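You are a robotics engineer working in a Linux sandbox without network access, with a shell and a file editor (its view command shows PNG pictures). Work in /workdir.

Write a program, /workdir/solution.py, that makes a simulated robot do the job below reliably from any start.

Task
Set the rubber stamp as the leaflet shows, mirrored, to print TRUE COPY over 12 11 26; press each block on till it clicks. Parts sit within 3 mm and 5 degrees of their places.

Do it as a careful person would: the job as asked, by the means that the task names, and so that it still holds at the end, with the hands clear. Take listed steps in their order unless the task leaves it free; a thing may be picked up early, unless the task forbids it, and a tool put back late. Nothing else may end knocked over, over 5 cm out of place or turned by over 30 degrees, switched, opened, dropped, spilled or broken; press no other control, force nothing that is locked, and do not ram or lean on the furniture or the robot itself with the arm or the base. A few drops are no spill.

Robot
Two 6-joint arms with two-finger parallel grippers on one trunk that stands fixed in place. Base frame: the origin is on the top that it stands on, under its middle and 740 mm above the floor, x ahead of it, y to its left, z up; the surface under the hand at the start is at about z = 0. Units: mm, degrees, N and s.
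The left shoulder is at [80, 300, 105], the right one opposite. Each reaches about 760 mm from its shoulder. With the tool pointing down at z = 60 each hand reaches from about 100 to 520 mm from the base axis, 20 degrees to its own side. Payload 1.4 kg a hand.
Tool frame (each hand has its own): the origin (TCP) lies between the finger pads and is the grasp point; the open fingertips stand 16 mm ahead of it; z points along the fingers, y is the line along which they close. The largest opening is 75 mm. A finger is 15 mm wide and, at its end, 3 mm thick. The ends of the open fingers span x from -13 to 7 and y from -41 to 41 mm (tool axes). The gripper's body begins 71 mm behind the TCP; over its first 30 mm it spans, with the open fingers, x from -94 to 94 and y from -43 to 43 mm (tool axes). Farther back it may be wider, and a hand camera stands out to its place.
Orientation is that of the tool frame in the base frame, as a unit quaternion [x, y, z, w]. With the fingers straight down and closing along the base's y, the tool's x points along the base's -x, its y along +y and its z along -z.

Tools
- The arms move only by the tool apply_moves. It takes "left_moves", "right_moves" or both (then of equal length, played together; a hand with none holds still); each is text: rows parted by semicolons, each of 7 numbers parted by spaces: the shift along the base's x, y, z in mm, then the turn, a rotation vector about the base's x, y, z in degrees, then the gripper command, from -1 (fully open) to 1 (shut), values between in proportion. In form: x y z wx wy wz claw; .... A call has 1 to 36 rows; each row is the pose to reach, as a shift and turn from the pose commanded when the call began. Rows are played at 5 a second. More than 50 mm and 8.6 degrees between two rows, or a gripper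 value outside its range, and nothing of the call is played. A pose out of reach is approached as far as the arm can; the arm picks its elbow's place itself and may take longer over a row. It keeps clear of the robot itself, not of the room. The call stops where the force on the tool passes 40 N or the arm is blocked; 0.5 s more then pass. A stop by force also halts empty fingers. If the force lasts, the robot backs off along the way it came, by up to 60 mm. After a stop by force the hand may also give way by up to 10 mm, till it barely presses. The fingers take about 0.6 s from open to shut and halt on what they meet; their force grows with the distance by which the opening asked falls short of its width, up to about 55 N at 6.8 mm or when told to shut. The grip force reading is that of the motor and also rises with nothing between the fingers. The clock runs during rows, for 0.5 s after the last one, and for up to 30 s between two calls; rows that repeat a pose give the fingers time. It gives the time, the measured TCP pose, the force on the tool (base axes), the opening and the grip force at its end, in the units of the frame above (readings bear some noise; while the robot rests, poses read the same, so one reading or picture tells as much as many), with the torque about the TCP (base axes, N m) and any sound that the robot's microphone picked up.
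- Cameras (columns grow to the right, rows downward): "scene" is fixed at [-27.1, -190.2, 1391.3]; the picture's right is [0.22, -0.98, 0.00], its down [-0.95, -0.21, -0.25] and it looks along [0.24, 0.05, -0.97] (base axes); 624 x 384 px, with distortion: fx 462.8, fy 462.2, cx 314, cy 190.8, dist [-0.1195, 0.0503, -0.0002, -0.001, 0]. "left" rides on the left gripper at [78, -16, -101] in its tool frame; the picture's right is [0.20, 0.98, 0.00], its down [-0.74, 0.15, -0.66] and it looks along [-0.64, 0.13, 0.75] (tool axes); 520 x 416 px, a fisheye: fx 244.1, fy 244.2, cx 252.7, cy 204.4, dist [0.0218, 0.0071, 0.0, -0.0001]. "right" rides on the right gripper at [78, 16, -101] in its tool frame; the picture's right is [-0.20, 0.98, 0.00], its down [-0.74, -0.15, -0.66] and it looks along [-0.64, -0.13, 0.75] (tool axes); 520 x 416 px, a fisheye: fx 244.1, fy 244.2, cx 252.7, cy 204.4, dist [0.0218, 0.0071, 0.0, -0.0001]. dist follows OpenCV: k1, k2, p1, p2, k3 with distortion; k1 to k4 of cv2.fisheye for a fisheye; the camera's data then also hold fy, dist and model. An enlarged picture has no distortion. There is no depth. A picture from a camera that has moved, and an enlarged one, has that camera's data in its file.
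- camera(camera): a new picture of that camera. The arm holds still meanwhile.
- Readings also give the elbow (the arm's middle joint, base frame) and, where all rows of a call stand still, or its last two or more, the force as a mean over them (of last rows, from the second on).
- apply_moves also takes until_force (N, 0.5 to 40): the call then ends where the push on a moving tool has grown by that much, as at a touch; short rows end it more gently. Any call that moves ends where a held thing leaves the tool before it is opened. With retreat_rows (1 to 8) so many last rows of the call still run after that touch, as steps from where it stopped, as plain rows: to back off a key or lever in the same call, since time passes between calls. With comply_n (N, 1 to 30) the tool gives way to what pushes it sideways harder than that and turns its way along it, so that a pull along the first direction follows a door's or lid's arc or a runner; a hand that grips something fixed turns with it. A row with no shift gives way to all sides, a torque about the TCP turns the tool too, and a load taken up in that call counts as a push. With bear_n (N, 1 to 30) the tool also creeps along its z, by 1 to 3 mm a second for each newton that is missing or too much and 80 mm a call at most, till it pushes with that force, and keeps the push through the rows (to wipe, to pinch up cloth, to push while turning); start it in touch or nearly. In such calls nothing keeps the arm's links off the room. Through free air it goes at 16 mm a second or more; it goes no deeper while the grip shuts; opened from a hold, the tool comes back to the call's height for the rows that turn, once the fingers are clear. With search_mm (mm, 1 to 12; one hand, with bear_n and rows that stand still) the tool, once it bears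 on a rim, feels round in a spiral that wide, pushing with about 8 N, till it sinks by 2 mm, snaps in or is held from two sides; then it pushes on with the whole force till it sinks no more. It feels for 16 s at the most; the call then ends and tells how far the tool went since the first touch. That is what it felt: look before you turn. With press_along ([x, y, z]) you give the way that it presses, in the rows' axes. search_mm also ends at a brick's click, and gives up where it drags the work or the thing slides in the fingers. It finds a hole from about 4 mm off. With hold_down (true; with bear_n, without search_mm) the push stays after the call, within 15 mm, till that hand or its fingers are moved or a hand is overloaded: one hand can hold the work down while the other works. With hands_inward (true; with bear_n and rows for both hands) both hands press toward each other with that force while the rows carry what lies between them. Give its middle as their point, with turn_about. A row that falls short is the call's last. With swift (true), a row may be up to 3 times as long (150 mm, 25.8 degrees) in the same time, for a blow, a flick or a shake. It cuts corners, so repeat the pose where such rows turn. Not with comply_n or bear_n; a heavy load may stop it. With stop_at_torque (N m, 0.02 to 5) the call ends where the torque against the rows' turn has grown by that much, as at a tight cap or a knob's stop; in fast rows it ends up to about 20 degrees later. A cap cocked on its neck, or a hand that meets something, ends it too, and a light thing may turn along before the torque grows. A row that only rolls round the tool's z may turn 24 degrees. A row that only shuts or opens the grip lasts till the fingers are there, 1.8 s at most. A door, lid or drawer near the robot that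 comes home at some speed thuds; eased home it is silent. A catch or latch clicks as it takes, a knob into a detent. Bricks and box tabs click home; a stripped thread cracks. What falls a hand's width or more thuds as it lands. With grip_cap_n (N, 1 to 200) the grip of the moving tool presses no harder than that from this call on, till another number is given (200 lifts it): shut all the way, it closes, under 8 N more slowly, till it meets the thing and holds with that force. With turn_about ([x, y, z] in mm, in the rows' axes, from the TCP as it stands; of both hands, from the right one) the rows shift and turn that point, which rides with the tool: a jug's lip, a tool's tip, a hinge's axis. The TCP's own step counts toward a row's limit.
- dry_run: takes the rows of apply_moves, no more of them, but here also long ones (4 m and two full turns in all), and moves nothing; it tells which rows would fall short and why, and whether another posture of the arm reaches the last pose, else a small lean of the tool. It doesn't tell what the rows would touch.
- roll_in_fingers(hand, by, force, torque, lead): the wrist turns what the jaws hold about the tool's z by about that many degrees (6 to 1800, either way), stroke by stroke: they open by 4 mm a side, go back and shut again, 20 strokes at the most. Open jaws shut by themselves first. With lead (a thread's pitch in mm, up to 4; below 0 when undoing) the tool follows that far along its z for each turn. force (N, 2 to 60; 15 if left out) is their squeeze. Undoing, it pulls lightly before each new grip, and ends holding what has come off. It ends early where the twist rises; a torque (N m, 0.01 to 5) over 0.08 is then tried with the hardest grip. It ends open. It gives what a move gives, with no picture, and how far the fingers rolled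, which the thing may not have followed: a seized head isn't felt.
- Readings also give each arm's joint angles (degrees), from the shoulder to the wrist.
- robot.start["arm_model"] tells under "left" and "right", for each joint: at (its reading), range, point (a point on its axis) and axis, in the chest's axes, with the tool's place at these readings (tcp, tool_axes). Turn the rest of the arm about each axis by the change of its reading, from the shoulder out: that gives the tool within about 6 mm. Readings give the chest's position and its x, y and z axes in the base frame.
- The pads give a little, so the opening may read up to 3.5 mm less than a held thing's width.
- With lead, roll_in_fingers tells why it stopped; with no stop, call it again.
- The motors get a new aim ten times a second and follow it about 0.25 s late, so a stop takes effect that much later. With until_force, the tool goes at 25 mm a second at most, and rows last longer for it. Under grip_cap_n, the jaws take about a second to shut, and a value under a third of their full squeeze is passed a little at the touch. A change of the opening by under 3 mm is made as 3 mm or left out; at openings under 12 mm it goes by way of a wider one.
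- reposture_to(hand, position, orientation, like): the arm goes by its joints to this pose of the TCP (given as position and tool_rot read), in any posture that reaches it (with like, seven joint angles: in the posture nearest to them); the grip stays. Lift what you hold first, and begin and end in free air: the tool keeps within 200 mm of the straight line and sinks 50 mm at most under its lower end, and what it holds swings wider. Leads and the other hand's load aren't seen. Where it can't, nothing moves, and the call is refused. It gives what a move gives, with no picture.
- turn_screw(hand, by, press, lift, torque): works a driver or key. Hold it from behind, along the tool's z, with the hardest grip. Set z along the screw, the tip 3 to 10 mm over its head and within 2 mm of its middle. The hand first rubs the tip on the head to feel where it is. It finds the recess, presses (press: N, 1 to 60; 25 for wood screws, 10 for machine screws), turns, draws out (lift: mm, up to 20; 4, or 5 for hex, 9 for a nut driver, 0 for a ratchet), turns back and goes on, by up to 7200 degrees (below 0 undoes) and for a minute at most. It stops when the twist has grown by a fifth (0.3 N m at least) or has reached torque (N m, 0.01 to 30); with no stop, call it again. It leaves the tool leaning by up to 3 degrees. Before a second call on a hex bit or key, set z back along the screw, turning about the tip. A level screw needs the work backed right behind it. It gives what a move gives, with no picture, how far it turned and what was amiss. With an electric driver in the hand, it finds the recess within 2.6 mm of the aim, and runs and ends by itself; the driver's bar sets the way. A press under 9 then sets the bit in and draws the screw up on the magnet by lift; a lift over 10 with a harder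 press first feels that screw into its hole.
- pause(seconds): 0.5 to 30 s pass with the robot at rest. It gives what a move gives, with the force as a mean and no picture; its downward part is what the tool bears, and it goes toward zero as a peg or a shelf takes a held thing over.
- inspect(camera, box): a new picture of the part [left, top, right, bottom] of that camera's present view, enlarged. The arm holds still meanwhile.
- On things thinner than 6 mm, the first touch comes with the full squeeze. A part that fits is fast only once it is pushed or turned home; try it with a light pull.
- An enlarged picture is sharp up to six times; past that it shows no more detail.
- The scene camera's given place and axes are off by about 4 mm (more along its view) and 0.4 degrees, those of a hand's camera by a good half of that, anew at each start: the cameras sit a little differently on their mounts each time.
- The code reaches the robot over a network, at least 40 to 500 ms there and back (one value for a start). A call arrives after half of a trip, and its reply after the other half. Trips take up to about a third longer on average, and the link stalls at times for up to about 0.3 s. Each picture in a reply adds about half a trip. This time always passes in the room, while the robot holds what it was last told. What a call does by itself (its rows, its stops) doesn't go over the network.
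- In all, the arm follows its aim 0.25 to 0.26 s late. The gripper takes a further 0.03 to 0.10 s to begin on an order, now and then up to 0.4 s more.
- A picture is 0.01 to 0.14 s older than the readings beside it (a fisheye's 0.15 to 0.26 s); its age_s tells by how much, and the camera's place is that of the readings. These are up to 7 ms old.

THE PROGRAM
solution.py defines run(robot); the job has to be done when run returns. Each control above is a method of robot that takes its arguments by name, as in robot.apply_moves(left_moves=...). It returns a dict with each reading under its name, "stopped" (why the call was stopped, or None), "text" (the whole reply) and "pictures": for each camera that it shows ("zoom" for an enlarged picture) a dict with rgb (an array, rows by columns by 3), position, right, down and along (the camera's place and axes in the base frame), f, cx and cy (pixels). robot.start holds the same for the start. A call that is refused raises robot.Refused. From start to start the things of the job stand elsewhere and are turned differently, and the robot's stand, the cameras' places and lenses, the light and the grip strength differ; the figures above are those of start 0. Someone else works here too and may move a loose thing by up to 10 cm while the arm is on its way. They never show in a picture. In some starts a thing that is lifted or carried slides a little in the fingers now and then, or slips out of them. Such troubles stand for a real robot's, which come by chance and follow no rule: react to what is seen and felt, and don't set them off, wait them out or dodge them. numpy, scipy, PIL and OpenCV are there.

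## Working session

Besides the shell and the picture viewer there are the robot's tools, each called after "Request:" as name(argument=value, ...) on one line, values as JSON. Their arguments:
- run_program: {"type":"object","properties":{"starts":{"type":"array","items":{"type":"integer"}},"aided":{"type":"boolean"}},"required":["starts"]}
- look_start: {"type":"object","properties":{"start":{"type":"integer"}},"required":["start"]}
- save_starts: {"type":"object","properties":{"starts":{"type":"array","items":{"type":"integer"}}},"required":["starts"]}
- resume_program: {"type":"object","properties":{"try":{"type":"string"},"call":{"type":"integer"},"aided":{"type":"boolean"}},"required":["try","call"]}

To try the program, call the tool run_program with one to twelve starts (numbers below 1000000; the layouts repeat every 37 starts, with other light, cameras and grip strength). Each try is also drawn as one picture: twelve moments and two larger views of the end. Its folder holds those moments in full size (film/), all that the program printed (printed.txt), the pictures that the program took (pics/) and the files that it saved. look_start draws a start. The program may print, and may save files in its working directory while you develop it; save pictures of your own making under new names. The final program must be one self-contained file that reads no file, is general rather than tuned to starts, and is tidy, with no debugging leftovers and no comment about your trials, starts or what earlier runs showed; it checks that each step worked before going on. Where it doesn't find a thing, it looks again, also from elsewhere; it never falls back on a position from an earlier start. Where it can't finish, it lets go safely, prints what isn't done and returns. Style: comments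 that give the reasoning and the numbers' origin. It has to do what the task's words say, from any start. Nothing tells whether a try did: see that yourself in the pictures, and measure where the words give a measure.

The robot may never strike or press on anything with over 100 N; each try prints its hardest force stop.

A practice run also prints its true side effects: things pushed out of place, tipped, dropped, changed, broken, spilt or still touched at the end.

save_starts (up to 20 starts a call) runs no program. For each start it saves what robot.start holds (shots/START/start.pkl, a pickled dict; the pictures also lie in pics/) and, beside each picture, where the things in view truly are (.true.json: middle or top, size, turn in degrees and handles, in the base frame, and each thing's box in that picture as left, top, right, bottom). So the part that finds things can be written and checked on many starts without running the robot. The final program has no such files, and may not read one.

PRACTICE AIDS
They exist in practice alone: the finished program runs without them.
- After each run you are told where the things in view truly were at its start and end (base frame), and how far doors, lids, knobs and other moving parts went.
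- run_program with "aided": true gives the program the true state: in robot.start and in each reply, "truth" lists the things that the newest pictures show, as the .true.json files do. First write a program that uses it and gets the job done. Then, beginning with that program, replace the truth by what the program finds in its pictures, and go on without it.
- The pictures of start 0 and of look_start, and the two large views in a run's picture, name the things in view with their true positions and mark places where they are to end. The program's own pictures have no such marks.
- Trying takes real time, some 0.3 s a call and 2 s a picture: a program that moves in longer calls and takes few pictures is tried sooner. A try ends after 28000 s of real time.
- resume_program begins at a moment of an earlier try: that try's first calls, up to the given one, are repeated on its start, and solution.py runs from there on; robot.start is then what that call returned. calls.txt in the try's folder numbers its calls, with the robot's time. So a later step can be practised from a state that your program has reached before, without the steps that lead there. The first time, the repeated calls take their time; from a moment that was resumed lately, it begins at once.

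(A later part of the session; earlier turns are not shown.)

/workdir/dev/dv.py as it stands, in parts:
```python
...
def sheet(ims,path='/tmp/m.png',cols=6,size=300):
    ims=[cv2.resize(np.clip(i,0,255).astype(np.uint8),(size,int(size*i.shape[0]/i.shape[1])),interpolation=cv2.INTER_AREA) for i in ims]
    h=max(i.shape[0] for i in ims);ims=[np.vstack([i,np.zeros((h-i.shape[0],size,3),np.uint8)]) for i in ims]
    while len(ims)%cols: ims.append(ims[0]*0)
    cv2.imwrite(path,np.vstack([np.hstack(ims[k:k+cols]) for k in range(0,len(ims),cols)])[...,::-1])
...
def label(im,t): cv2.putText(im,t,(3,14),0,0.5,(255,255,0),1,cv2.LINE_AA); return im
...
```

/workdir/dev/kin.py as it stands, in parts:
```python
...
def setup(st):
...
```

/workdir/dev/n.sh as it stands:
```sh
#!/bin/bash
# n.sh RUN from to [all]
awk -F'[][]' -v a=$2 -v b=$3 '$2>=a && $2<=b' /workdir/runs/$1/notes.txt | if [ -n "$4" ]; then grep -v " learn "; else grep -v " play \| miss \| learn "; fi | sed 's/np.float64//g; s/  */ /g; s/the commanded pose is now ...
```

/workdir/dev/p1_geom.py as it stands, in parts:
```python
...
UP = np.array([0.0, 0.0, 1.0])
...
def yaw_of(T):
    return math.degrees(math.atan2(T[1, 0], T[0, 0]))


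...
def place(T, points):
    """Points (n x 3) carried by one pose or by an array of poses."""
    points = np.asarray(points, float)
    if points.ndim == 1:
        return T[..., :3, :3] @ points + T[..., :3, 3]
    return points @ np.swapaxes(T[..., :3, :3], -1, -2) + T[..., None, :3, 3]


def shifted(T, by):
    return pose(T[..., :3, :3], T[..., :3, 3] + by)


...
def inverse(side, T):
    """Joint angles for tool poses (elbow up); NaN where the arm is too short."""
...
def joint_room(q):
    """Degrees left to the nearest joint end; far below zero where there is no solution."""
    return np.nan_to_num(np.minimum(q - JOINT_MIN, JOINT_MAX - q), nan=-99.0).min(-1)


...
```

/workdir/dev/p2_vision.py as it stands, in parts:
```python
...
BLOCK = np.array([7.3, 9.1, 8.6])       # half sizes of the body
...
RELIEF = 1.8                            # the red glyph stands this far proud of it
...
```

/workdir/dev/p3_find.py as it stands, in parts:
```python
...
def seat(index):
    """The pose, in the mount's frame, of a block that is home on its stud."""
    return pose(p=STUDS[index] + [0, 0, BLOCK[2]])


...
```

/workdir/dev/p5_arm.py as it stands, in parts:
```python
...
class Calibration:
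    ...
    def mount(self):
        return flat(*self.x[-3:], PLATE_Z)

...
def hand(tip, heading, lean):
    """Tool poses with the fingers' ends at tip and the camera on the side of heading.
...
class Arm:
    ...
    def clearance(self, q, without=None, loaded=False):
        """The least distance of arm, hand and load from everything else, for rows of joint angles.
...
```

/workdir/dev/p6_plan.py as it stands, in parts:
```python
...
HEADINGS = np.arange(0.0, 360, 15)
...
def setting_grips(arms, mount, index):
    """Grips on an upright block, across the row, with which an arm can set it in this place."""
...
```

```bash
cd /workdir/dev; ./n.sh 015_start0 355 378 a | cut -c1-220; echo; ./n.sh 015_start5 60 100 a | cut -c1-200
```

```text
[355] resting 1.54 1.31 0.89 99 0.0
[355] look right [ 151.73 -236.34 7.51] up [ 1. -0.01 -0.01]
[355] put 1.62 right lean -24 room 3.7 to [ 225. -175. 7.47] up [ 1. -0.01 -0.01]
[356] play right 5 {} lead [ 0.26 0.56 0.07 -0.34 -0.41 -0.41] F [-0.4 -1.8 0.1] w 35.4 
[356] miss [ 0.02 -0.15 0.53 -0.22 -0.12 -0.02] [-1.97 -0.24 -1.14]
[357] confirm 0.88 99 0.0 [-0.31 0.56 0.78 -0. -0.33 0.02]
[358] play right 5 {} lead [ 0.24 0.87 0.33 -0.71 0.4 -0.31] F [-1.3 0. 0.8] w 35.4 
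[358] miss [-0.09 -0.39 0.26 0.24 0.1 -0.1 ] [-1.58 -1.04 0.69]
[358] settle 0 2.0 [ 1.6 1.07 -0.69]
[359] play right 2 {} lead [ 0.17 0.17 -0.41 -0.58 -0.33 0.34] F [-0.8 -0.1 -0.8] w 35.4 
[359] settle 1 1.6 [ 1.42 0.62 -0.33]
[360] play right 3 {'grip_cap_n': 35.0} lead [ 0.18 0.19 -0.39 -0.52 -0.32 0.13] F [-2.1 -0.9 0.4] w 22.8 
[360] gripped [ 1.01 -0.29 0.21 -0.02 0.06 0.13] 4.6
[360] TROUBLE the fingers did not close on a block as they should
[361] play right 3 {'grip_cap_n': 35.0} lead [ 0.3 0.19 -0.4 -0.51 -0.26 0.25] F [-0.3 -0.5 -0.4] w 35.0 
[362] play right 4 {} lead [ 0.45 -0.46 -0.54 0.19 -0.21 0.22] F [ 0.3 -0.8 -1.9] w 35.0 
[362] miss [-0.14 -0.04 -0.04 0.32 -0.05 0.03] [-0.68 -0.29 0.89]
[363] play right 25 {} lead [ 0.18 1.06 -0.78 -0.41 0.53 -0.01] F [-0.4 -2.1 -0.1] w 35.0 
[363] miss [ 0.04 -0.35 0.2 -0.06 -0.02 -0.42] [-0.01 -0.47 1.1 ]
[364] resting 1.66 1.04 1.0 99 0.0
[364] look right [97.35 27.69 6.93] up [ 1. -0. -0.01]
[364] put 0.27 right lean 43 room 3.2 to [200. -75. 11.04] up [ 0.47 -0. 0.88]
[365] play right 10 {} lead [-0.11 -0.76 0.64 -0.62 -0.33 0.46] F [-0.7 1.4 0. ] w 35.0 
[365] miss [-0.11 0.21 -0.05 0.16 -0.17 -0.03] [ 0.09 -0.47 -1.01]
[366] confirm 0.91 102 0.0 [ 1.48 -1.2 0.31 -0.63 -0.22 -0.23]
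[367] play right 4 {} lead [ 0.19 1.05 1.25 -1.97 0.52 0.41] F [-0.5 0.2 1.9] w 35.0 
[367] SHORT ["row 3 (row 3: the arm would meet the robot's body; short by 5.0 mm and 0.0 degrees)"]
[367] miss [-0.12 -0.46 -0.65 1.48 -0.04 0.05] [ 0.29 -0.92 2.95]
[367] settle 0 3.1 [-0.29 0.99 -2.87]
[368] play right 2 {} lead [ 0.24 1.22 -0.42 -0.62 0.35 -0.03] F [-0.2 -0.4 1.5] w 35.0 
[368] SHORT ["row 1 (row 1: the arm would meet the robot's body; short by 4.0 mm and 0.0 degrees)"]
[368] settle 1 3.1 [-0.29 0.97 -2.96]
[369] play right 2 {} lead [ 0.24 1.22 -0.42 -0.62 0.35 -0.03] F [0.2 1.1 1.7] w 35.0 
[369] SHORT ["row 1 (row 1: the arm would meet the robot's body; short by 4.0 mm and 0.0 degrees)"]
[369] settle 2 3.1 [-0.29 0.97 -2.96]
[370] play right 2 {} lead [ 0.24 1.22 -0.42 -0.62 0.35 -0.03] F [-0.3 0.3 1.3] w 35.0 
[370] SHORT ["row 1 (row 1: the arm would meet the robot's body; short by 4.0 mm and 0.0 degrees)"]
[371] play right 3 {'grip_cap_n': 35.0} lead [-0.06 -0.07 -0.07 0.11 -0.12 0. ] F [ 0.4 -0.2 -0.1] w 17.0 
[371] gripped [-0.9 -0.19 -2.49 0.05 0.39 0.17] -1.2
[372] play right 4 {} lead [-0.06 -0.64 -1.21 0.82 -0.28 -0.25] F [-0.9 0.5 -1.9] w 17.0 
[372] miss [-0.12 0.06 0.71 -0.41 -0.05 -0.05] [ 0.28 -2.31 -3.81]
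[373] play right 17 {} lead [-0.39 0.73 -1.79 1.55 0.24 -1.11] F [-0.5 -1.7 -0.4] w 17.0 
[373] miss [ 0.19 -0.03 1.18 -1.08 0.24 0.67] [-0.69 -2.24 -4.28]
[374] held 2 0.83 44 [ 0.15 0.33 1.98 -0.06 0.85 0.34] [0.2 0.2 0.75 1.13 0.62 0.68]
[375] play right 3 {} lead [-0.61 0.79 -0.24 -0.05 -0.72 -1.18] F [-1.6 1.3 3.9] w 17.0 
[375] miss [ 0.22 -0.07 1.02 -0.59 0.28 0.13] [-0.71 -3.19 -2.88]
[376] play right 3 {} lead [-0.77 1.4 -1.03 -1.15 -1.11 -1.26] F [-0.5 -1.3 3.6] w 17.0 
[376] miss [ 0.18 -0.62 0.24 0.6 0.4 0.1 ] [-0.23 -2.58 2.88]
[376] down [-0.23 -2.59 1.88] up [ 0.46 -0. 0.89]
[377] play right 3 {'grip_cap_n': 35.0} lead [-0.18 0.76 -1.03 0.68 -0.79 -0.86] F [-0.3 -0.3 0.2] w 35.0 
[378] play right 4 {} lead [-0.27 -0.71 -1.88 1.74 -0.87 -0.92] F [ 0.6 -0.1 -2. ] w 35.0 
[378] miss [ 0.08 0. 1.01 -1.18 0.07 0.07] [-0.21 -0.86 -4.2 ]

[60] play right 2 {} lead [ 0.25 0.72 -0.67 0.44 -0.28 -0.35] F [-3.3 -2.5 -1.6] w 17.3 
[60] miss [ 0.01 0.42 -0.21 -0.06 -0. 0.11] [ 0.91 0.72 -2.58]
[61] play right 20 {} lead [ 0.14 0.78 0.36 -0.08 0.27 0.69] F [0.5 0.4 0.7] w 17.3 
[61] miss [-0.42 -0.01 0.28 -0.3 0.14 -0.2 ] [ 0.26 -2.85 -0.85]
[62] held 5 0.84 31 [ 0.13 -0.48 -0.4 0.13 0.74 0.21] [1.59 0.25 0.72 0.67 4.52 1.16]
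[63] play right 4 {} lead [ 0.48 0.52 0.46 -0.16 -0.1 0.62] F [0.2 0.6 1.2] w 17.3 
[63] miss [-0.21 0.26 0.14 -0.17 -0.05 0.06] [-0.18 -1.25 -1.91]
[64] play right 3 {} lead [ 0.46 0.62 0.41 -0.56 -0.02 0.25] F [ 0.6 -0.1 2. ] w 17.3 
[64] miss [ 0.02 0.15 0.19 0.26 -0.06 0.34] [-1.84 -0.76 -1.51]
[64] down [-1.84 -0.76 -2.51] up [-0.33 -0. 0.95]
[65] play right 3 {'grip_cap_n': 35.0} lead [ 0.34 0.5 -0.17 0. -0.03 0.15] F [-1. -0.5 0.6] w 35.5 
[66] play right 4 {} lead [ 0.3 -0.75 -0.78 0.82 -0.03 0.12] F [ 0.2 0.1 -0.3] w 35.5 
[66] miss [ 0.04 -0.02 0.18 -0.51 -0. -0.03] [ 0.8 0.72 -0.67]
[67] play right 13 {} lead [-0.13 0.03 -0.87 0.58 -0.46 -0.19] F [-2.8 0. -1.3] w 35.5 
[67] miss [-0.15 0.42 0.23 -0.18 0.04 -0.28] [-0.62 -1. -3.26]
[68] resting 1.67 1.14 0.92 113 0.0
[68] look right [ 376.22 -233.06 7.96] up [-0.01 0. 1. ]
[68] glyph T -1 0.946 ('1', 1) 0.867
[69] play right 11 {} lead [ 0.23 0.29 0.3 -0.24 0.56 0.27] F [ 0.4 -0.3 -0.2] w 35.5 
[69] miss [ 0.03 0.48 0.36 -0.17 -0.15 0.22] [-1.53 -0.26 -4.04]
[70] confirm 0.78 68 0.0 [ 2.22 0.69 0.54 -0.02 -1.04 0.89]
[71] play right 4 {} lead [ 0.15 0.98 0.25 -0.67 0.58 -0.6 ] F [0.6 0.2 0.4] w 35.5 
[71] miss [ 0.1 -0.21 0.35 0.28 -0.05 0.11] [-2.58 -0.69 -0.31]
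[71] settle 0 2.7 [2.64 0.71 0.31]
[72] play right 2 {} lead [-0.08 0.58 -0.58 -0.33 0.34 0.05] F [-0.5 0.4 -0.2] w 35.5 
[72] settle 1 1.6 [1.21 0.94 0.38]
[73] play right 3 {'grip_cap_n': 35.0} lead [-0.06 0.6 -0.6 -0.27 0.33 0.06] F [-0.4 -1. 0.5] w 17.3 
[73] gripped [-0.01 -1.38 0.58 0.14 0.05 0.41] -0.9
[74] play right 4 {} lead [ 0.01 -0.63 -0.69 0.65 0.27 0.09] F [-0.6 -1.2 -1.8] w 17.3 
[74] miss [-0.07 -0.14 0.12 -0.22 0.06 -0.04] [ 0.41 -0.37 0.29]
[75] play right 19 {} lead [ 0.23 1.23 -1.2 -0.09 -0.22 -0.48] F [-1.6 -1.1 -0.4] w 17.3 
[75] miss [ 0.02 -0.22 0.62 -0.37 -0.22 -0.01] [-0.69 0.49 -1.25]
[76] mount 0.95 211 [ 0.01 0.42 -0.19 -0.04 -0.16 -0.09] [0.27 0.14 0.23 0.16 0.16 0.17]
[76] held 5 0.77 17 [ 0.85 -0.16 -0.45 0.09 14.27 0.05] [1.15 0.25 0.64 0.84 5.74 1.17]
[76] off [ 0.14 -0.08 34.29 0.2 14.57 0.32] tip [-0.88 0.16 1.49] reach 2.2
[77] play right 9 {} lead [ 0.08 1.09 0.11 0.11 0.2 -0.46] F [-1.1 -0.8 0.9] w 17.3 
[77] miss [ 0.17 -0.11 0.56 -0.52 0.2 -0.03] [-1.1 0.6 -1.32]
[77] settle 0 1.8 [ 1.09 -0.6 1.29]
[78] play right 2 {} lead [-0.08 0.57 -0.46 -0.29 0.11 -0.32] F [-1.2 -0.9 0.1] w 17.3 
[78] settle 1 1.2 [0.3 0.94 0.69]
[79] play right 2 {} lead [ 0.05 0.28 -0.56 -0.07 0.01 -0.14] F [-1.7 -0.7 -0.3] w 17.3 
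[79] settle 2 1.0 [ 0.17 -0.92 0.16]
[79] offered [-0.32 0.88 8.85 0.23 -0.39 -0.05]
[80] play right 3 {'bear_n': 30, 'search_mm': 3, 'press_along': [0, 0, -1]} lead [ 1.23 1.56 -4.67 6.23 4.32 -1.45] F [-0.2 0.9 9.4] w 17.3 
[80] pressed [ 3.81 6.47 5.87 5.64 -1.07 1.54] None [[1.8, 4.6, 0.1]] w 17.3
[81] mount 0.7 196 [ 2.05 -2.49 -0.53 0.16 0.32 0.66] [1.23 0.57 0.08 0.11 0.08 0.45]
[81] held 5 0.48 32 [-0.94 -0.42 -3.77 -0.57 25.66 -0.51] [1.29 0.19 0.51 0.81 0.79 0.87]
[81] no click [ 2.02 8.45 6.63 5.42 -1.55 0.86]
[82] play right 4 {} lead [ 0.15 -1.49 -3.47 0.7 0.69 0.08] F [-0.7 0.9 3.3] w 17.3 
[82] miss [-0.15 0.51 2.88 -0.37 -0.69 -0.08] [ -7.68 -4.67 -24.57]
[82] TROUBLE the right arm fell short of its aim
[83] play right 2 {} lead [ 0.29 -1.56 -3.54 0.29 0.67 0.08] F [1.1 0.6 2.2] w 17.3 
[83] miss [-0.14 0.09 0.54 0.33 0.01 0. ] [-2.03 -2.89 -5.45]
[84] play right 17 {} lead [ 3.32 0.66 -5.97 17.06 10.79 8.46] F [ 1.1 8.4 12.7] w 17.3 
[84] miss [ -3.57 -1.53 6.56 -16.73 -10.4 -7.97] [ 14.94 16.36 -30.15]
[84] TROUBLE the right arm fell short of its aim
[85] play right 4 {} lead [ 1.81 -2.83 -4.51 -5.61 -1.52 -0.23] F [ 0.1 0.6 -0.9] w 17.3 
[85] miss [-1.81 2.05 3.92 5.94 1.52 0.23] [-40.19 -33.31 -26.4 ]
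[85] TROUBLE the right arm fell short of its aim
[86] play right 4 {} lead [ 0.06 0.11 -0.12 0.31 0.02 0.47] F [ 2.7 -0.5 -1.6] w 17.3 
[86] miss [-0.06 -0.88 -0.47 0.02 -0.02 -0.47] [2.59 0.83 5.97]
[87] play right 3 {} lead [ 0.61 1.63 -0.47 -0.11 -0.31 1.46] F [-0.7 -1.5 -0.5] w 17.3 
[87] miss [-0.36 -0.83 -0.12 -0.21 0.69 -0.97] [ 2.43 -2.78 5.73]
[88] held 2 0.9 30 [-4.84 -0.07 -0.35 0.12 5.18 0.03] [1.48 0.27 0.7 0.66 4.79 1.17]
[89] play right 4 {} lead [ 0.44 1.71 0.59 -0.8 -1.03 0.92] F [ 0.5 -0.6 0.5] w 17.3 
[89] miss [ 0.14 -0.43 -0.01 0.47 0.72 0.39] [-0.06 -1.25 3.37]
[90] play right 4 {} lead [ 0.15 1.69 0.1 -0.36 -1.55 0.38] F [-0.5 -0.6 -0.8] w 17.3 
[90] miss [-0.15 -0.13 0.49 -0.31 0.62 -1.02] [-1.02 -3.28 -0.22]
[90] down [-1.02 -3.28 -1.22] up [-0.3 -0.01 0.95]
[91] play right 3 {'grip_cap_n': 35.0} lead [ 0.17 1.7 0.09 -0.27 -1.26 0.38] F [ 0. 0.4 -0.6] w 35.5 
[92] play right 4 {} lead [ 0.28 0.35 -0.31 0.41 -1.12 0.52] F [0.3 0.1 0.2] w 35.5 
[92] miss [-0.11 -1.27 -0.28 -0.01 -0.14 -0.14] [2.04 0.86 7.25]
[93] play right 11 {} lead [ 0.07 1.26 0.51 -0.11 -0.98 -0.45] F [-1.9 0. -0.6] w 35.5 
[93] miss [-0.38 -0.29 -1.05 0.51 0.71 -0.19] [ 3.29 -4.04 5.47]
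[94] in step [-0.03 0.07 -0.07 0.15 0.02 -0.01]
[95] resting 1.51 1.06 0.92 89 0.0
[95] look right [ 373.62 -236.33 8.54] up [-0.01 0. 1. ]
[95] glyph T -1 0.935 ('1', 1) 0.863
[96] play right 11 {} lead [ 0.17 -0.65 0.28 -0.37 0.49 0.4 ] F [ 1.6 0.3 -0.1] w 35.5 
[96] miss [ 0.08 -0.33 0.1 0.05 -0.11 0.21] [-0.5 0.55 1.09]
[97] confirm 0.77 69 0.0 [ 1.91 1.6 0.54 0.24 -1. 0.45]
[98] play right 5 {} lead [ 0.2 0.64 0.51 -0.81 0.67 -0.29] F [ 0.4 -1.1 1.2] w 35.5 
[98] miss [ 0. 0.28 -0.14 0.48 -0.2 -0.28] [-1.64 -0.3 -1.08]
[98] settle 0 2.1 [1.75 0.32 1.12]
[99] play right 2 {} lead [ 0.01 -0.47 -0.46 -0.05 0.2 -0.12] F [ 1.7 0.8 -1.2] w 35.5 
[99] settle 1 1.2 [0.2 1.13 0.33]
[100] play right 3 {'grip_cap_n': 35.0} lead [-0.01 -0.3 -0.46 0. 0.1 -0.11] F [ 0.4 -0.2 -1. ] w 17.3 
[100] gripped [-1.18 -0.2 0.32 0.11 0. -0.13] -0.9
```

```bash
cd /workdir/dev; cat dv.py | head -60; cat > /tmp/a.py <<'E'
import pickle,re,collections,glob,numpy as np
s,L=pickle.load(open('../runs/015_start0/log.pkl','rb'))
t=0
for i,(n,kw,r) in enumerate(L[:400]):
    if 'grip_cap_n' in kw and list(kw.values())[0].endswith(' 1.000'):
        side=list(kw)[0].split('_')[0]
        print(i+1,side,r[side+'_width'],r[side+'_finger_force'],round(r['time']-t,1),end=' | ')
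    t=r.get('time',t)
E
python3 - < /tmp/a.py; echo; ./n.sh 015_start0 80 95; ./n.sh 015_start1 358 372; ./n.sh 015_start22 680 684 a
```

```text
import pickle,glob,json,time,sys,os
for _f in sorted(glob.glob('/workdir/dev/p[0-9]*.py')): exec(compile(open(_f).read(),_f,'exec'))
np.set_printoptions(precision=2,suppress=True,linewidth=200)
def sheet(ims,path='/tmp/m.png',cols=6,size=300):
    ims=[cv2.resize(np.clip(i,0,255).astype(np.uint8),(size,int(size*i.shape[0]/i.shape[1])),interpolation=cv2.INTER_AREA) for i in ims]
    h=max(i.shape[0] for i in ims);ims=[np.vstack([i,np.zeros((h-i.shape[0],size,3),np.uint8)]) for i in ims]
    while len(ims)%cols: ims.append(ims[0]*0)
    cv2.imwrite(path,np.vstack([np.hstack(ims[k:k+cols]) for k in range(0,len(ims),cols)])[...,::-1])
def dots(im,uv,col=(255,0,255),r=1):
    for u in uv:
        if abs(u).max()<5000: cv2.circle(im,(int(round(u[0]*16)),int(round(u[1]*16))),int(r*16),col,-1,cv2.LINE_AA,4)
    return im
def note(*a): print(*a)
def mkview(c):
    p=dict(c['pic']); p['rgb']=cv2.imdecode(np.frombuffer(p['rgb'],np.uint8),1); v=View(p,c['view']['camera']); v.covered=c['view']['covered']; v.raw=p['rgb']; return v
def wire(im,v,T,col,half=None):
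    half=BLOCK if half is None else half
    P=v.pixels(place(T,CORNERS*half))
    for i in range(8):
        for j in range(i):
            if np.abs(CORNERS[i]-CORNERS[j]).sum()==2: cv2.line(im,tuple(int(x) for x in P[i]*16),tuple(int(x) for x in P[j]*16),col,1,cv2.LINE_AA,4)
def crop(im,v,at,mm=20,size=300):
    c=v.pixels(at); h=mm*v.scale(at); M=np.array([[size/2/h,0,size/2-c[0]*size/2/h],[0,size/2/h,size/2-c[1]*size/2/h]]); return cv2.warpAffine(im,M,(size,size),flags=cv2.INTER_AREA)
def label(im,t): cv2.putText(im,t,(3,14),0,0.5,(255,255,0),1,cv2.LINE_AA); return im
def rim(im,v):
    e=v.covered.astype(np.uint8); im[cv2.dilate(e,np.ones((3,3)))>e]=(0,120,255)
43 right 17.7 31.6 1.8 | 56 right 17.3 32.9 1.8 | 72 right 17.3 32.1 2.0 | 87 right 23.1 32.4 1.6 | 95 right 17.3 32.1 1.8 | 110 right 17.3 30.5 2.0 | 127 right 17.3 30.9 1.9 | 143 left 17.3 32.6 1.8 | 159 right 17.7 33.9 1.8 | 173 left 17.3 31.1 1.8 | 192 left 17.3 30.5 1.9 | 207 right 17.0 30.6 1.8 | 244 right 17.0 31.6 1.8 | 286 left 17.3 32.1 1.8 | 305 right 17.3 30.8 1.8 | 324 left 17.3 31.6 1.9 | 343 left 17.3 31.9 1.9 | 360 right 22.8 32.7 1.6 | 371 right 17.0 31.7 1.8 | 387 right 17.0 31.8 1.8 | 
[81] resting 1.73 1.23 0.93 120 0.0
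[81] look right [ 245.46 -378.16 8.97] up [0. 0.01 1. ]
[81] glyph 1 -1 0.921 ('T', 1) 0.835
[83] resting 1.4 0.9 0.98 63 0.0
[83] look right [ 153.94 -236.94 8.39] up [ 1. -0. 0.]
[83] put 1.56 right lean -24 room 4.6 to [ 225. -175. 7.35] up [ 1. -0. 0.]
[85] confirm 0.84 58 0.0 [-0.18 -1.77 -1.54 -0.39 -0.02 0.03]
[86] settle 0 0.9 [ 0.68 -0.39 -0.37]
[87] gripped [1.23 0.37 0.78 0.07 0.33 0.1 ] 4.9
[87] TROUBLE the fingers did not close on a block as they should
[91] resting 1.8 1.47 0.92 133 0.01
[91] look right [ 351.66 -198.19 6.66] up [ 1. 0. -0.]
[91] put 0.05 right lean 43 room 3.0 to [ 351.66 -198.19 10.3 ] up [0.28 0. 0.96]
[93] confirm 0.81 89 0.0 [ 1.96 0.07 -1.38 -0.25 -0.46 0.33]
[94] settle 0 1.7 [ 1.3 -0.14 1.04]
[95] gripped [ 1.45 1.15 1.55 -0.09 -0.14 0.41] -0.9
[358] confirm 0.87 95 0.0 [ 0.97 -2.14 -0.36 0.02 -0.43 0.27]
[359] settle 0 0.2 [-0.01 0.23 -0.09]
[360] gripped [-0.02 -0.1 0.24 -0.11 -0.27 -0.22] -1.0
[363] TROUBLE the right arm stopped: stopped in row 6 (right hand): the held thing left the tool; 
[680] play right 6 {} lead [-0.24 -0.46 -0.49 0.04 -0.4 -0.4 ] F [1.9 3.9 0.3] w 35.6 
[680] miss [-0.02 -0.64 1.09 -0.65 -0.07 -0.17] [-0.18 -0.54 1.14]
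[680] settle 0 1.3 [ 0.18 0.5 -1.19]
[681] play right 3 {'grip_cap_n': 35.0} lead [-0.25 -0.51 0. -0.2 -0.41 -0.1 ] F [2.4 4.2 0.4] w 17.1 
[681] gripped [-2.43 -0.4 -2.26 0.13 -0.36 -0.63] -1.1
[682] play right 4 {} lead [-0.27 1.37 -1.76 1.29 -0.32 -0.15] F [-1.3 -1.5 0.7] w 17.1 
[682] miss [ 0.01 -0.26 1.32 -0.77 -0.09 0.04] [-0.83 -0.61 -4.04]
[682] TROUBLE a move of the right arm was refused: row 1 steps farther than a row can; nothing moved
[683] play right 23 {} lead [-0.1 -0.2 0.39 0.68 0.6 0.34] F [ 0.1 -0.2 1.2] w 17.1 
[683] miss [-0.16 -0.31 0.24 -0.05 -0.13 0.11] [-0.99 -0.05 -0.25]
[684] play left 2 {} lead [-0.85 -0.46 -1.44 2.11 0.71 -0.53] F [ 0.5 -0.6 -0.8] w 35.6 
[684] miss [-0.47 -0.16 0.29 -0.15 -0.03 -0.49] [-0.15 1.77 -0.79]
```

```bash
cd /workdir/dev; cat > pics.py <<'E'
# pics.py RUN call call ... -> /tmp/m.png
import sys,pickle,cv2,numpy as np
exec(open('/workdir/dev/dv.py').read())
s,L=pickle.load(open(f'/workdir/runs/{sys.argv[1]}/log.pkl','rb'))
ims=[]
for k in map(int,sys.argv[2:]):
    while not L[k-1][2].get('pictures'): k-=1
    p=list(L[k-1][2]['pictures'].values())[0]
    ims.append(label(cv2.resize(cv2.imdecode(np.frombuffer(p['rgb'],np.uint8),1),(500,500),interpolation=cv2.INTER_AREA),str(k)))
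sheet(ims,cols=min(len(ims),3),size=500)
E
python3 pics.py 015_start0 83 85 357; cat replay.py; cat dbg.py
```

```text
"""python3 replay.py RUN [file]: runs solution.py against the recorded replies. Also importable: load(run)."""
import pickle,sys,glob,numpy as np,cv2
class Done(BaseException): pass
class Replay:
    replay=True
    class Refused(Exception): pass
    def __init__(s,run,stop=10**9):
        s.start,s.log=pickle.load(open(glob.glob(f'/workdir/runs/{run}*/log.pkl')[0],'rb')); s.k=0; s.stop=stop
    def __getattr__(s,name):
        def call(**kw):
            if s.k>=min(len(s.log),s.stop): raise Done()
            n,k,r=s.log[s.k]; s.k+=1
            if n!=name or set(k)!=set(kw): print('REPLAY DIVERGES at',s.k,n,name); raise Done()
            return unpack(r)
        return call
def unpack(r):
    r=dict(r)
    if r.get('pictures'): r['pictures']={c:dict(p,rgb=cv2.imdecode(np.frombuffer(p['rgb'],np.uint8),1)) for c,p in r['pictures'].items()}
    return r
if __name__=='__main__':
    exec(compile(open('/workdir/solution.py').read(),'solution.py','exec'))
    try: run(Replay(sys.argv[1],int(sys.argv[2]) if len(sys.argv)>2 else 10**9))
    except Done: pass
"""capture(run): replays run's own solution.py; saves the views given to look/again fits to /tmp/cap_RUN.pkl"""
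import pickle,glob,sys,numpy as np,cv2
sys.path.insert(0,'/workdir/dev')
from replay import Replay,Done
def capture(run,stop=10**9):
    g={'__name__':'x'}; exec(compile(open(glob.glob(f'/workdir/runs/{run}/solution.py')[0]).read(),'sol','exec'),g)
    g['note']=lambda *a:None; out=[]; R=Replay(run+'/../'+run,stop)
    J=g['Job']; fa=J.find_again; rb=g['resting_block']; sm=J.see_mount
    def base(view): return dict(k=R.k,view=dict(camera=view.camera,covered=view.covered,in_eye=view.in_eye),pic=R.log[R.k-1][2]['pictures']['zoom'])
    def find_again(self,view,T,sigma,boxes=()):
        f=fa(self,view,T,sigma,boxes); arm=min(self.arms,key=lambda a:np.linalg.norm(a.T[:3,3]-view.eye))
        out.append(dict(base(view),kind='held' if arm.load else 'block',T0=T,T=f and f.T,tool=arm.T,width=arm.width,side=arm.side,boxes=list(boxes),mount=self.room.mount,filled=set(self.room.filled))); return f
    def resting(view,pixels,*a):
        f=rb(view,pixels,*a); out.append(dict(base(view),kind='look',pixels=pixels,T=f and f.T)); return f
    J.find_again=find_again; g['resting_block']=resting
    try: g['_run'](R)
    except Done: pass
    return out
if __name__=='__main__':
    for run in sys.argv[1:]: pickle.dump(capture(run),open(f'/tmp/cap_{run}.pkl','wb'))
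```

View /tmp/m.png

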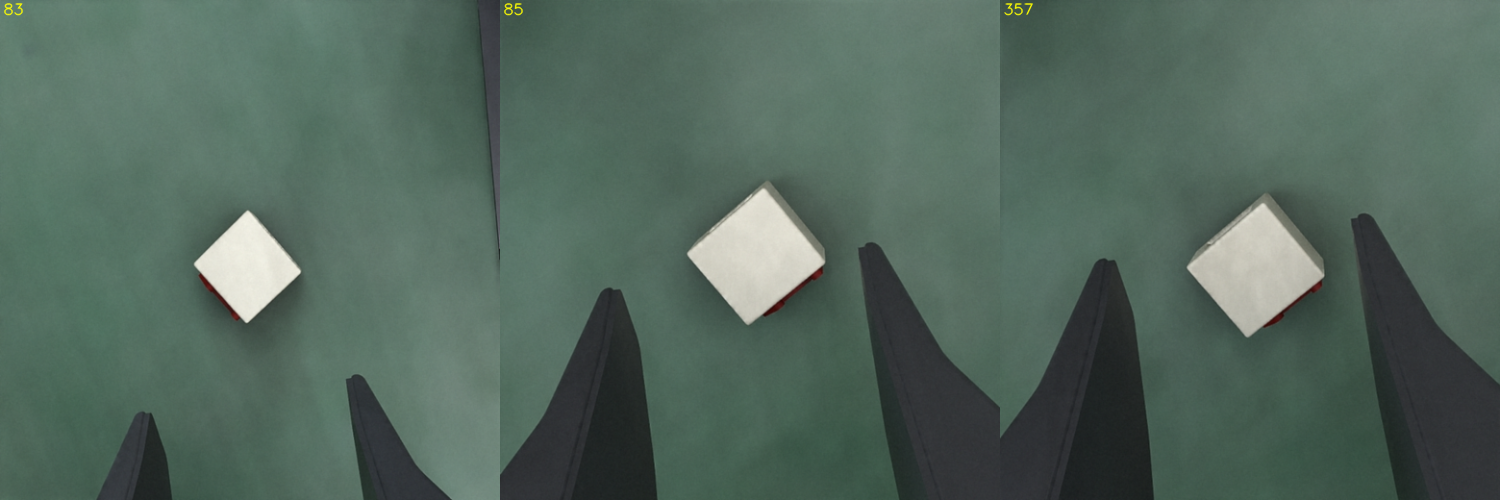

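```bash
cd /workdir/dev; cat kin.py; cat kall.sh
```

```text
exec(open('dv.py').read())
quiet=True
def note(*a):
    if not quiet: print(*a)
class Fake: pass
NAMES={'one':'1','two':'2','six':'6'}
def setup(st):
    f=Fake(); f.start=pickle.load(open(f'../shots/{st}/start.pkl','rb')); job=Job(f)
    things={}
    for c in ('scene','left','right'):
        for t in json.load(open(f'../shots/{st}/pics/000_{c}.true.json'))['things']: things[t['name'],tuple(t['centre'])]=t
    for t in things.values():
        c=t['centre']
        if t['name']=='stamp mount': job.room.mount=flat(c[0],c[1],t['yaw'],82)
        elif t['name']=='leaflet': job.room.leaflet=flat(c[0],c[1],t['yaw'])
        elif 'block' in t['name']:
            b=Block(c); b.T=pose(spin(2,t['yaw']+180)@spin(1,-90),(c[0],c[1],7.5)); b.known=True
            w=t['name'].split()[1]; b.true=NAMES.get(w,w.upper()); job.room.blocks.append(b)
    job.bare[:]=(job.room.distance(CELLS+[0,0,30])>5)&(CELLS[:,0]<700)
    for a in job.arms: a.q=REST.copy()
    return job
def go(arm,T,loaded=False,without=None):
    q=arm.inverse(T); arm.other.q=REST.copy(); arm.load=loaded or None
    w=arm.route(arm.q,q,loaded); arm.load=None
    if w is None: raise Trouble('noway '+arm.side+str(arm.q.round())+str(q.round()))
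    arm.q=q
def sim(st):
    job=setup(st); room=job.room; n=0; fails=[]; t=time.time()
    for index,(g,*_) in enumerate(PLACES):
        final=setting_grips(job.arms,room.mount,index)
        if not final: fails.append(('nofinal',index)); continue
        for it in range(40):
            c=[b for b in room.blocks if b.glyph==g] or sorted([b for b in room.blocks if b.glyph is None and b.failures<1],key=lambda b:b.at[1])
            if not c: fails.append(('none',g)); break
            b=c[0]
            try:
                if b.glyph==g:
                    u=usable(final,b)
                    if u:
                        go(u[0].arm,shifted(b.T@u[0].T,HOVER*UP)); room.blocks.remove(b)
                        go(u[0].arm,shifted(room.mount@seat(index)@u[0].T,40*UP),True); room.filled.add(index); break
                p=plan_carry(job.arms,b,job.spots(b),final)
                if p is None:
                    fails.append(('noplan',b.true,b.at.round().tolist(),round(yaw_of(b.T@pose(spin(1,90)))+180)%360,b.upright)); b.failures+=1
                    if b.glyph: break
                    continue
                go(p[0].arm,shifted(b.T@p[0].T,HOVER*UP)); room.blocks.remove(b)
                go(p[0].arm,shifted(p[1]@p[0].T,HOVER*UP),True)
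                b.T=p[2]; room.blocks.append(b); n+=1
                if b.upright: b.glyph=b.true
            except Trouble as e:
                fails.append((str(e),b.at.round().tolist())); b.failures+=1
                for a in job.arms: a.q=REST.copy()
                if b.glyph: break
        else: fails.append(('loop',g))
    print(st,'set',len(room.filled),'carries',n,'t',round(time.time()-t),fails,flush=True)
if __name__=='__main__':
    for st in sys.argv[1:]: sim(int(st))
export OMP_NUM_THREADS=1 OPENBLAS_NUM_THREADS=1; (python3 kin.py 0 2 4 6 8 10 12 14 16 18 20 22 > /tmp/k1.txt 2>&1 &  python3 kin.py 1 3 5 7 9 11 13 15 17 19 21 23 > /tmp/k2.txt 2>&1; wait); cat /tmp/k1.txt /tmp/k2.txt | sort -n | sed "s/, ('none', '.')//g; s/np.False_/lying/g; s/np.True_/upright/g; s/\.0//g"
```

```bash
cd /workdir/dev; cat > /tmp/a.py <<'E'
__name__='x'
exec(open('kin.py').read())
K=np.radians([80,80,80,10,10,10])*1000
for st in range(24):
    job=setup(st); room=job.room; room.blocks=[]; s=[]; p=[]
    for index in (0,3,4,7,8,13):
        room.filled=set(range(index))
        f=setting_grips(job.arms,room.mount,index)
        best={}
        for g in f: best.setdefault((g.arm.side[0],g.heading//180),g.lean)
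        s.append(' '.join(f'{a}{h}:{l}' for (a,h),l in best.items()))
        # vertical press
        top=place(room.mount@seat(index),[0,0,BLOCK[2]+RELIEF+4]); n=0
        for arm in job.arms:
            T=hand(top,HEADINGS,0*HEADINGS); q=arm.inverse(shifted(T,10*UP)); ok=arm.joint_room(q)>5
            if ok.any(): n+=(arm.clearance(q[ok])>0).sum()
        p.append(int(n))
    print(st,room.mount[:2,3],round(yaw_of(room.mount)),' | '.join(s),p)
E
python3 - < /tmp/a.py
```

```text
0 [314. -49.] -81 r1:0 r0:10 l1:30 | r0:10 l1:20 | r0:10 l1:20 r1:-20 | l1:10 r0:20 | r0:0 r1:0 l1:20 | r0:10 l1:10 [14, 7, 4, 3, 16, 10]
1 [ 296. -129.] -95 r0:0 r1:0 l1:38 | r0:0 l1:30 | r0:0 l1:30 r1:-30 | r0:10 l1:20 | r0:0 r1:-10 l1:30 | r0:0 l1:20 [16, 16, 16, 11, 17, 17]
2 [272. -40.] -82 r0:0 r1:-10 l1:20 | r0:10 l1:20 | r0:10 l1:10 | r0:10 l1:10 | r0:0 l1:20 r1:-20 | r0:10 l1:10 [16, 15, 9, 12, 16, 21]
3 [326. 134.] -97 l1:10 l0:-10 r0:20 | l0:0 l1:10 | l0:0 l1:0 r0:30 | l0:0 l1:0 | l1:0 l0:-10 r0:20 | l0:0 l1:0 [8, 16, 16, 16, 16, 16]
4 [247.  24.] -89 r0:10 l1:10 | r0:10 l1:10 | r0:10 l1:10 | l1:0 r0:20 | r0:10 l1:10 | l1:0 r0:10 [17, 15, 17, 16, 23, 16]
5 [515. -71.] -10 r1:45 | r1:38 l1:45 | r1:30 l1:38 | r1:30 l1:30 | r1:38 | r1:20 l1:38 [0, 0, 0, 0, 0, 0]
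6 [285. -29.] -99 r0:0 l1:20 | r0:10 l1:20 | r0:10 l1:10 | l1:10 r0:20 l0:-30 | r0:0 l1:20 | r0:10 l1:10 [16, 11, 6, 6, 16, 15]
7 [293. -11.] -78 r1:0 r0:10 l1:20 | r0:10 l1:10 | r0:10 l1:10 | l1:10 r0:20 | r0:0 r1:-10 l1:20 | r0:10 l1:10 [10, 5, 5, 13, 16, 19]
8 [323.  92.] -97 l1:10 r0:20 l0:-30 | l1:10 l0:-10 r0:20 | l0:0 l1:10 r0:30 | l0:0 l1:0 | l1:10 r0:20 l0:-30 | l0:0 l1:0 [2, 8, 12, 16, 11, 16]
9 [ 296. -143.] -77 r0:0 r1:0 l1:38 | r0:0 r1:0 l1:30 | r0:0 r1:0 l1:30 | r0:0 r1:0 l1:20 | r0:0 r1:0 l1:30 | r0:0 l1:20 [16, 17, 16, 16, 16, 17]
10 [247.  39.] -105 r0:10 l1:10 | r0:10 l1:10 l0:-30 | r0:10 l1:10 l0:-10 | l0:0 l1:0 r0:20 | r0:10 l1:10 | l1:0 l0:-10 r0:20 [20, 18, 16, 16, 32, 16]
11 [274. -73.] -99 r0:0 l1:30 r1:-30 | r0:0 l1:20 | r0:10 l1:20 | r0:10 l1:10 | r0:0 l1:20 | r0:10 l1:10 [16, 16, 15, 8, 17, 17]
12 [ 283. -129.] -92 r0:0 r1:0 l1:38 | r0:0 l1:30 | r0:0 r1:-20 l1:30 | r0:10 l1:20 | r0:0 r1:0 l1:30 | r0:0 l1:20 [16, 16, 16, 16, 17, 16]
13 [281.  16.] -84 r0:10 l1:20 r1:-30 | r0:10 l1:10 | l1:10 r0:20 | l1:10 r0:20 | r0:10 l1:10 | l1:0 r0:20 [9, 6, 8, 16, 18, 16]
14 [225. -21.] -93 r0:0 l1:20 | r0:10 l1:10 | r0:10 l1:10 | r0:10 l1:10 | r0:0 l1:10 | l1:0 r0:10 [16, 19, 21, 18, 18, 24]
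15 [290. -50.] -77 r0:0 r1:0 l1:20 | r0:10 l1:20 | r0:10 l1:10 r1:-10 | r0:10 l1:10 | r0:0 r1:0 l1:20 | r0:10 l1:10 [16, 11, 7, 8, 16, 16]
16 [267. -83.] -86 r0:0 r1:0 l1:30 | r0:0 l1:20 | r0:10 l1:20 r1:-30 | r0:10 l1:10 | r0:0 r1:-10 l1:20 | r0:10 l1:10 [16, 16, 16, 11, 16, 19]
17 [268.   2.] -98 r0:10 l1:20 | r0:10 l1:10 | r0:10 l1:10 | l1:10 r0:20 l0:-20 | r0:10 l1:10 | l1:0 r0:10 [16, 11, 9, 15, 19, 16]
18 [422. 184.] -144 l1:0 l0:10 r0:30 | l0:10 | l0:20 l1:-20 r0:45 | l0:20 | l0:10 l1:-10 r0:38 | l0:10 [7, 3, 0, 0, 16, 2]
19 [311.  -3.] -78 r0:10 r1:-10 l1:20 | l1:10 r0:20 | l1:10 r0:20 r1:-30 | l1:10 r0:20 | r0:10 r1:-10 l1:20 | l1:10 r0:20 [6, 1, 2, 11, 12, 16]
20 [264. -15.] -90 r0:0 l1:20 | r0:10 l1:10 | r0:10 l1:10 | l1:10 r0:20 | r0:0 l1:10 | r0:10 l1:10 [16, 11, 11, 16, 16, 19]
21 [302. -23.] -101 r0:10 l1:20 | r0:10 l1:20 | r0:10 l1:20 | l1:10 l0:-10 r0:20 | r0:10 l1:20 | r0:10 l1:10 l0:-30 [16, 6, 3, 3, 16, 9]
22 [297. -63.] -92 r0:0 r1:-20 l1:30 | r0:10 l1:20 | r0:10 l1:20 | r0:10 l1:10 | r0:0 l1:20 r1:-30 | r0:10 l1:10 [16, 16, 9, 3, 16, 12]
23 [312.  75.] -105 r0:10 l1:10 l0:-10 | l0:0 l1:10 r0:20 | l0:0 l1:10 r0:20 | l0:0 l1:0 | r0:10 l1:10 l0:-20 | l0:0 l1:0 [3, 8, 10, 16, 13, 16]
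```

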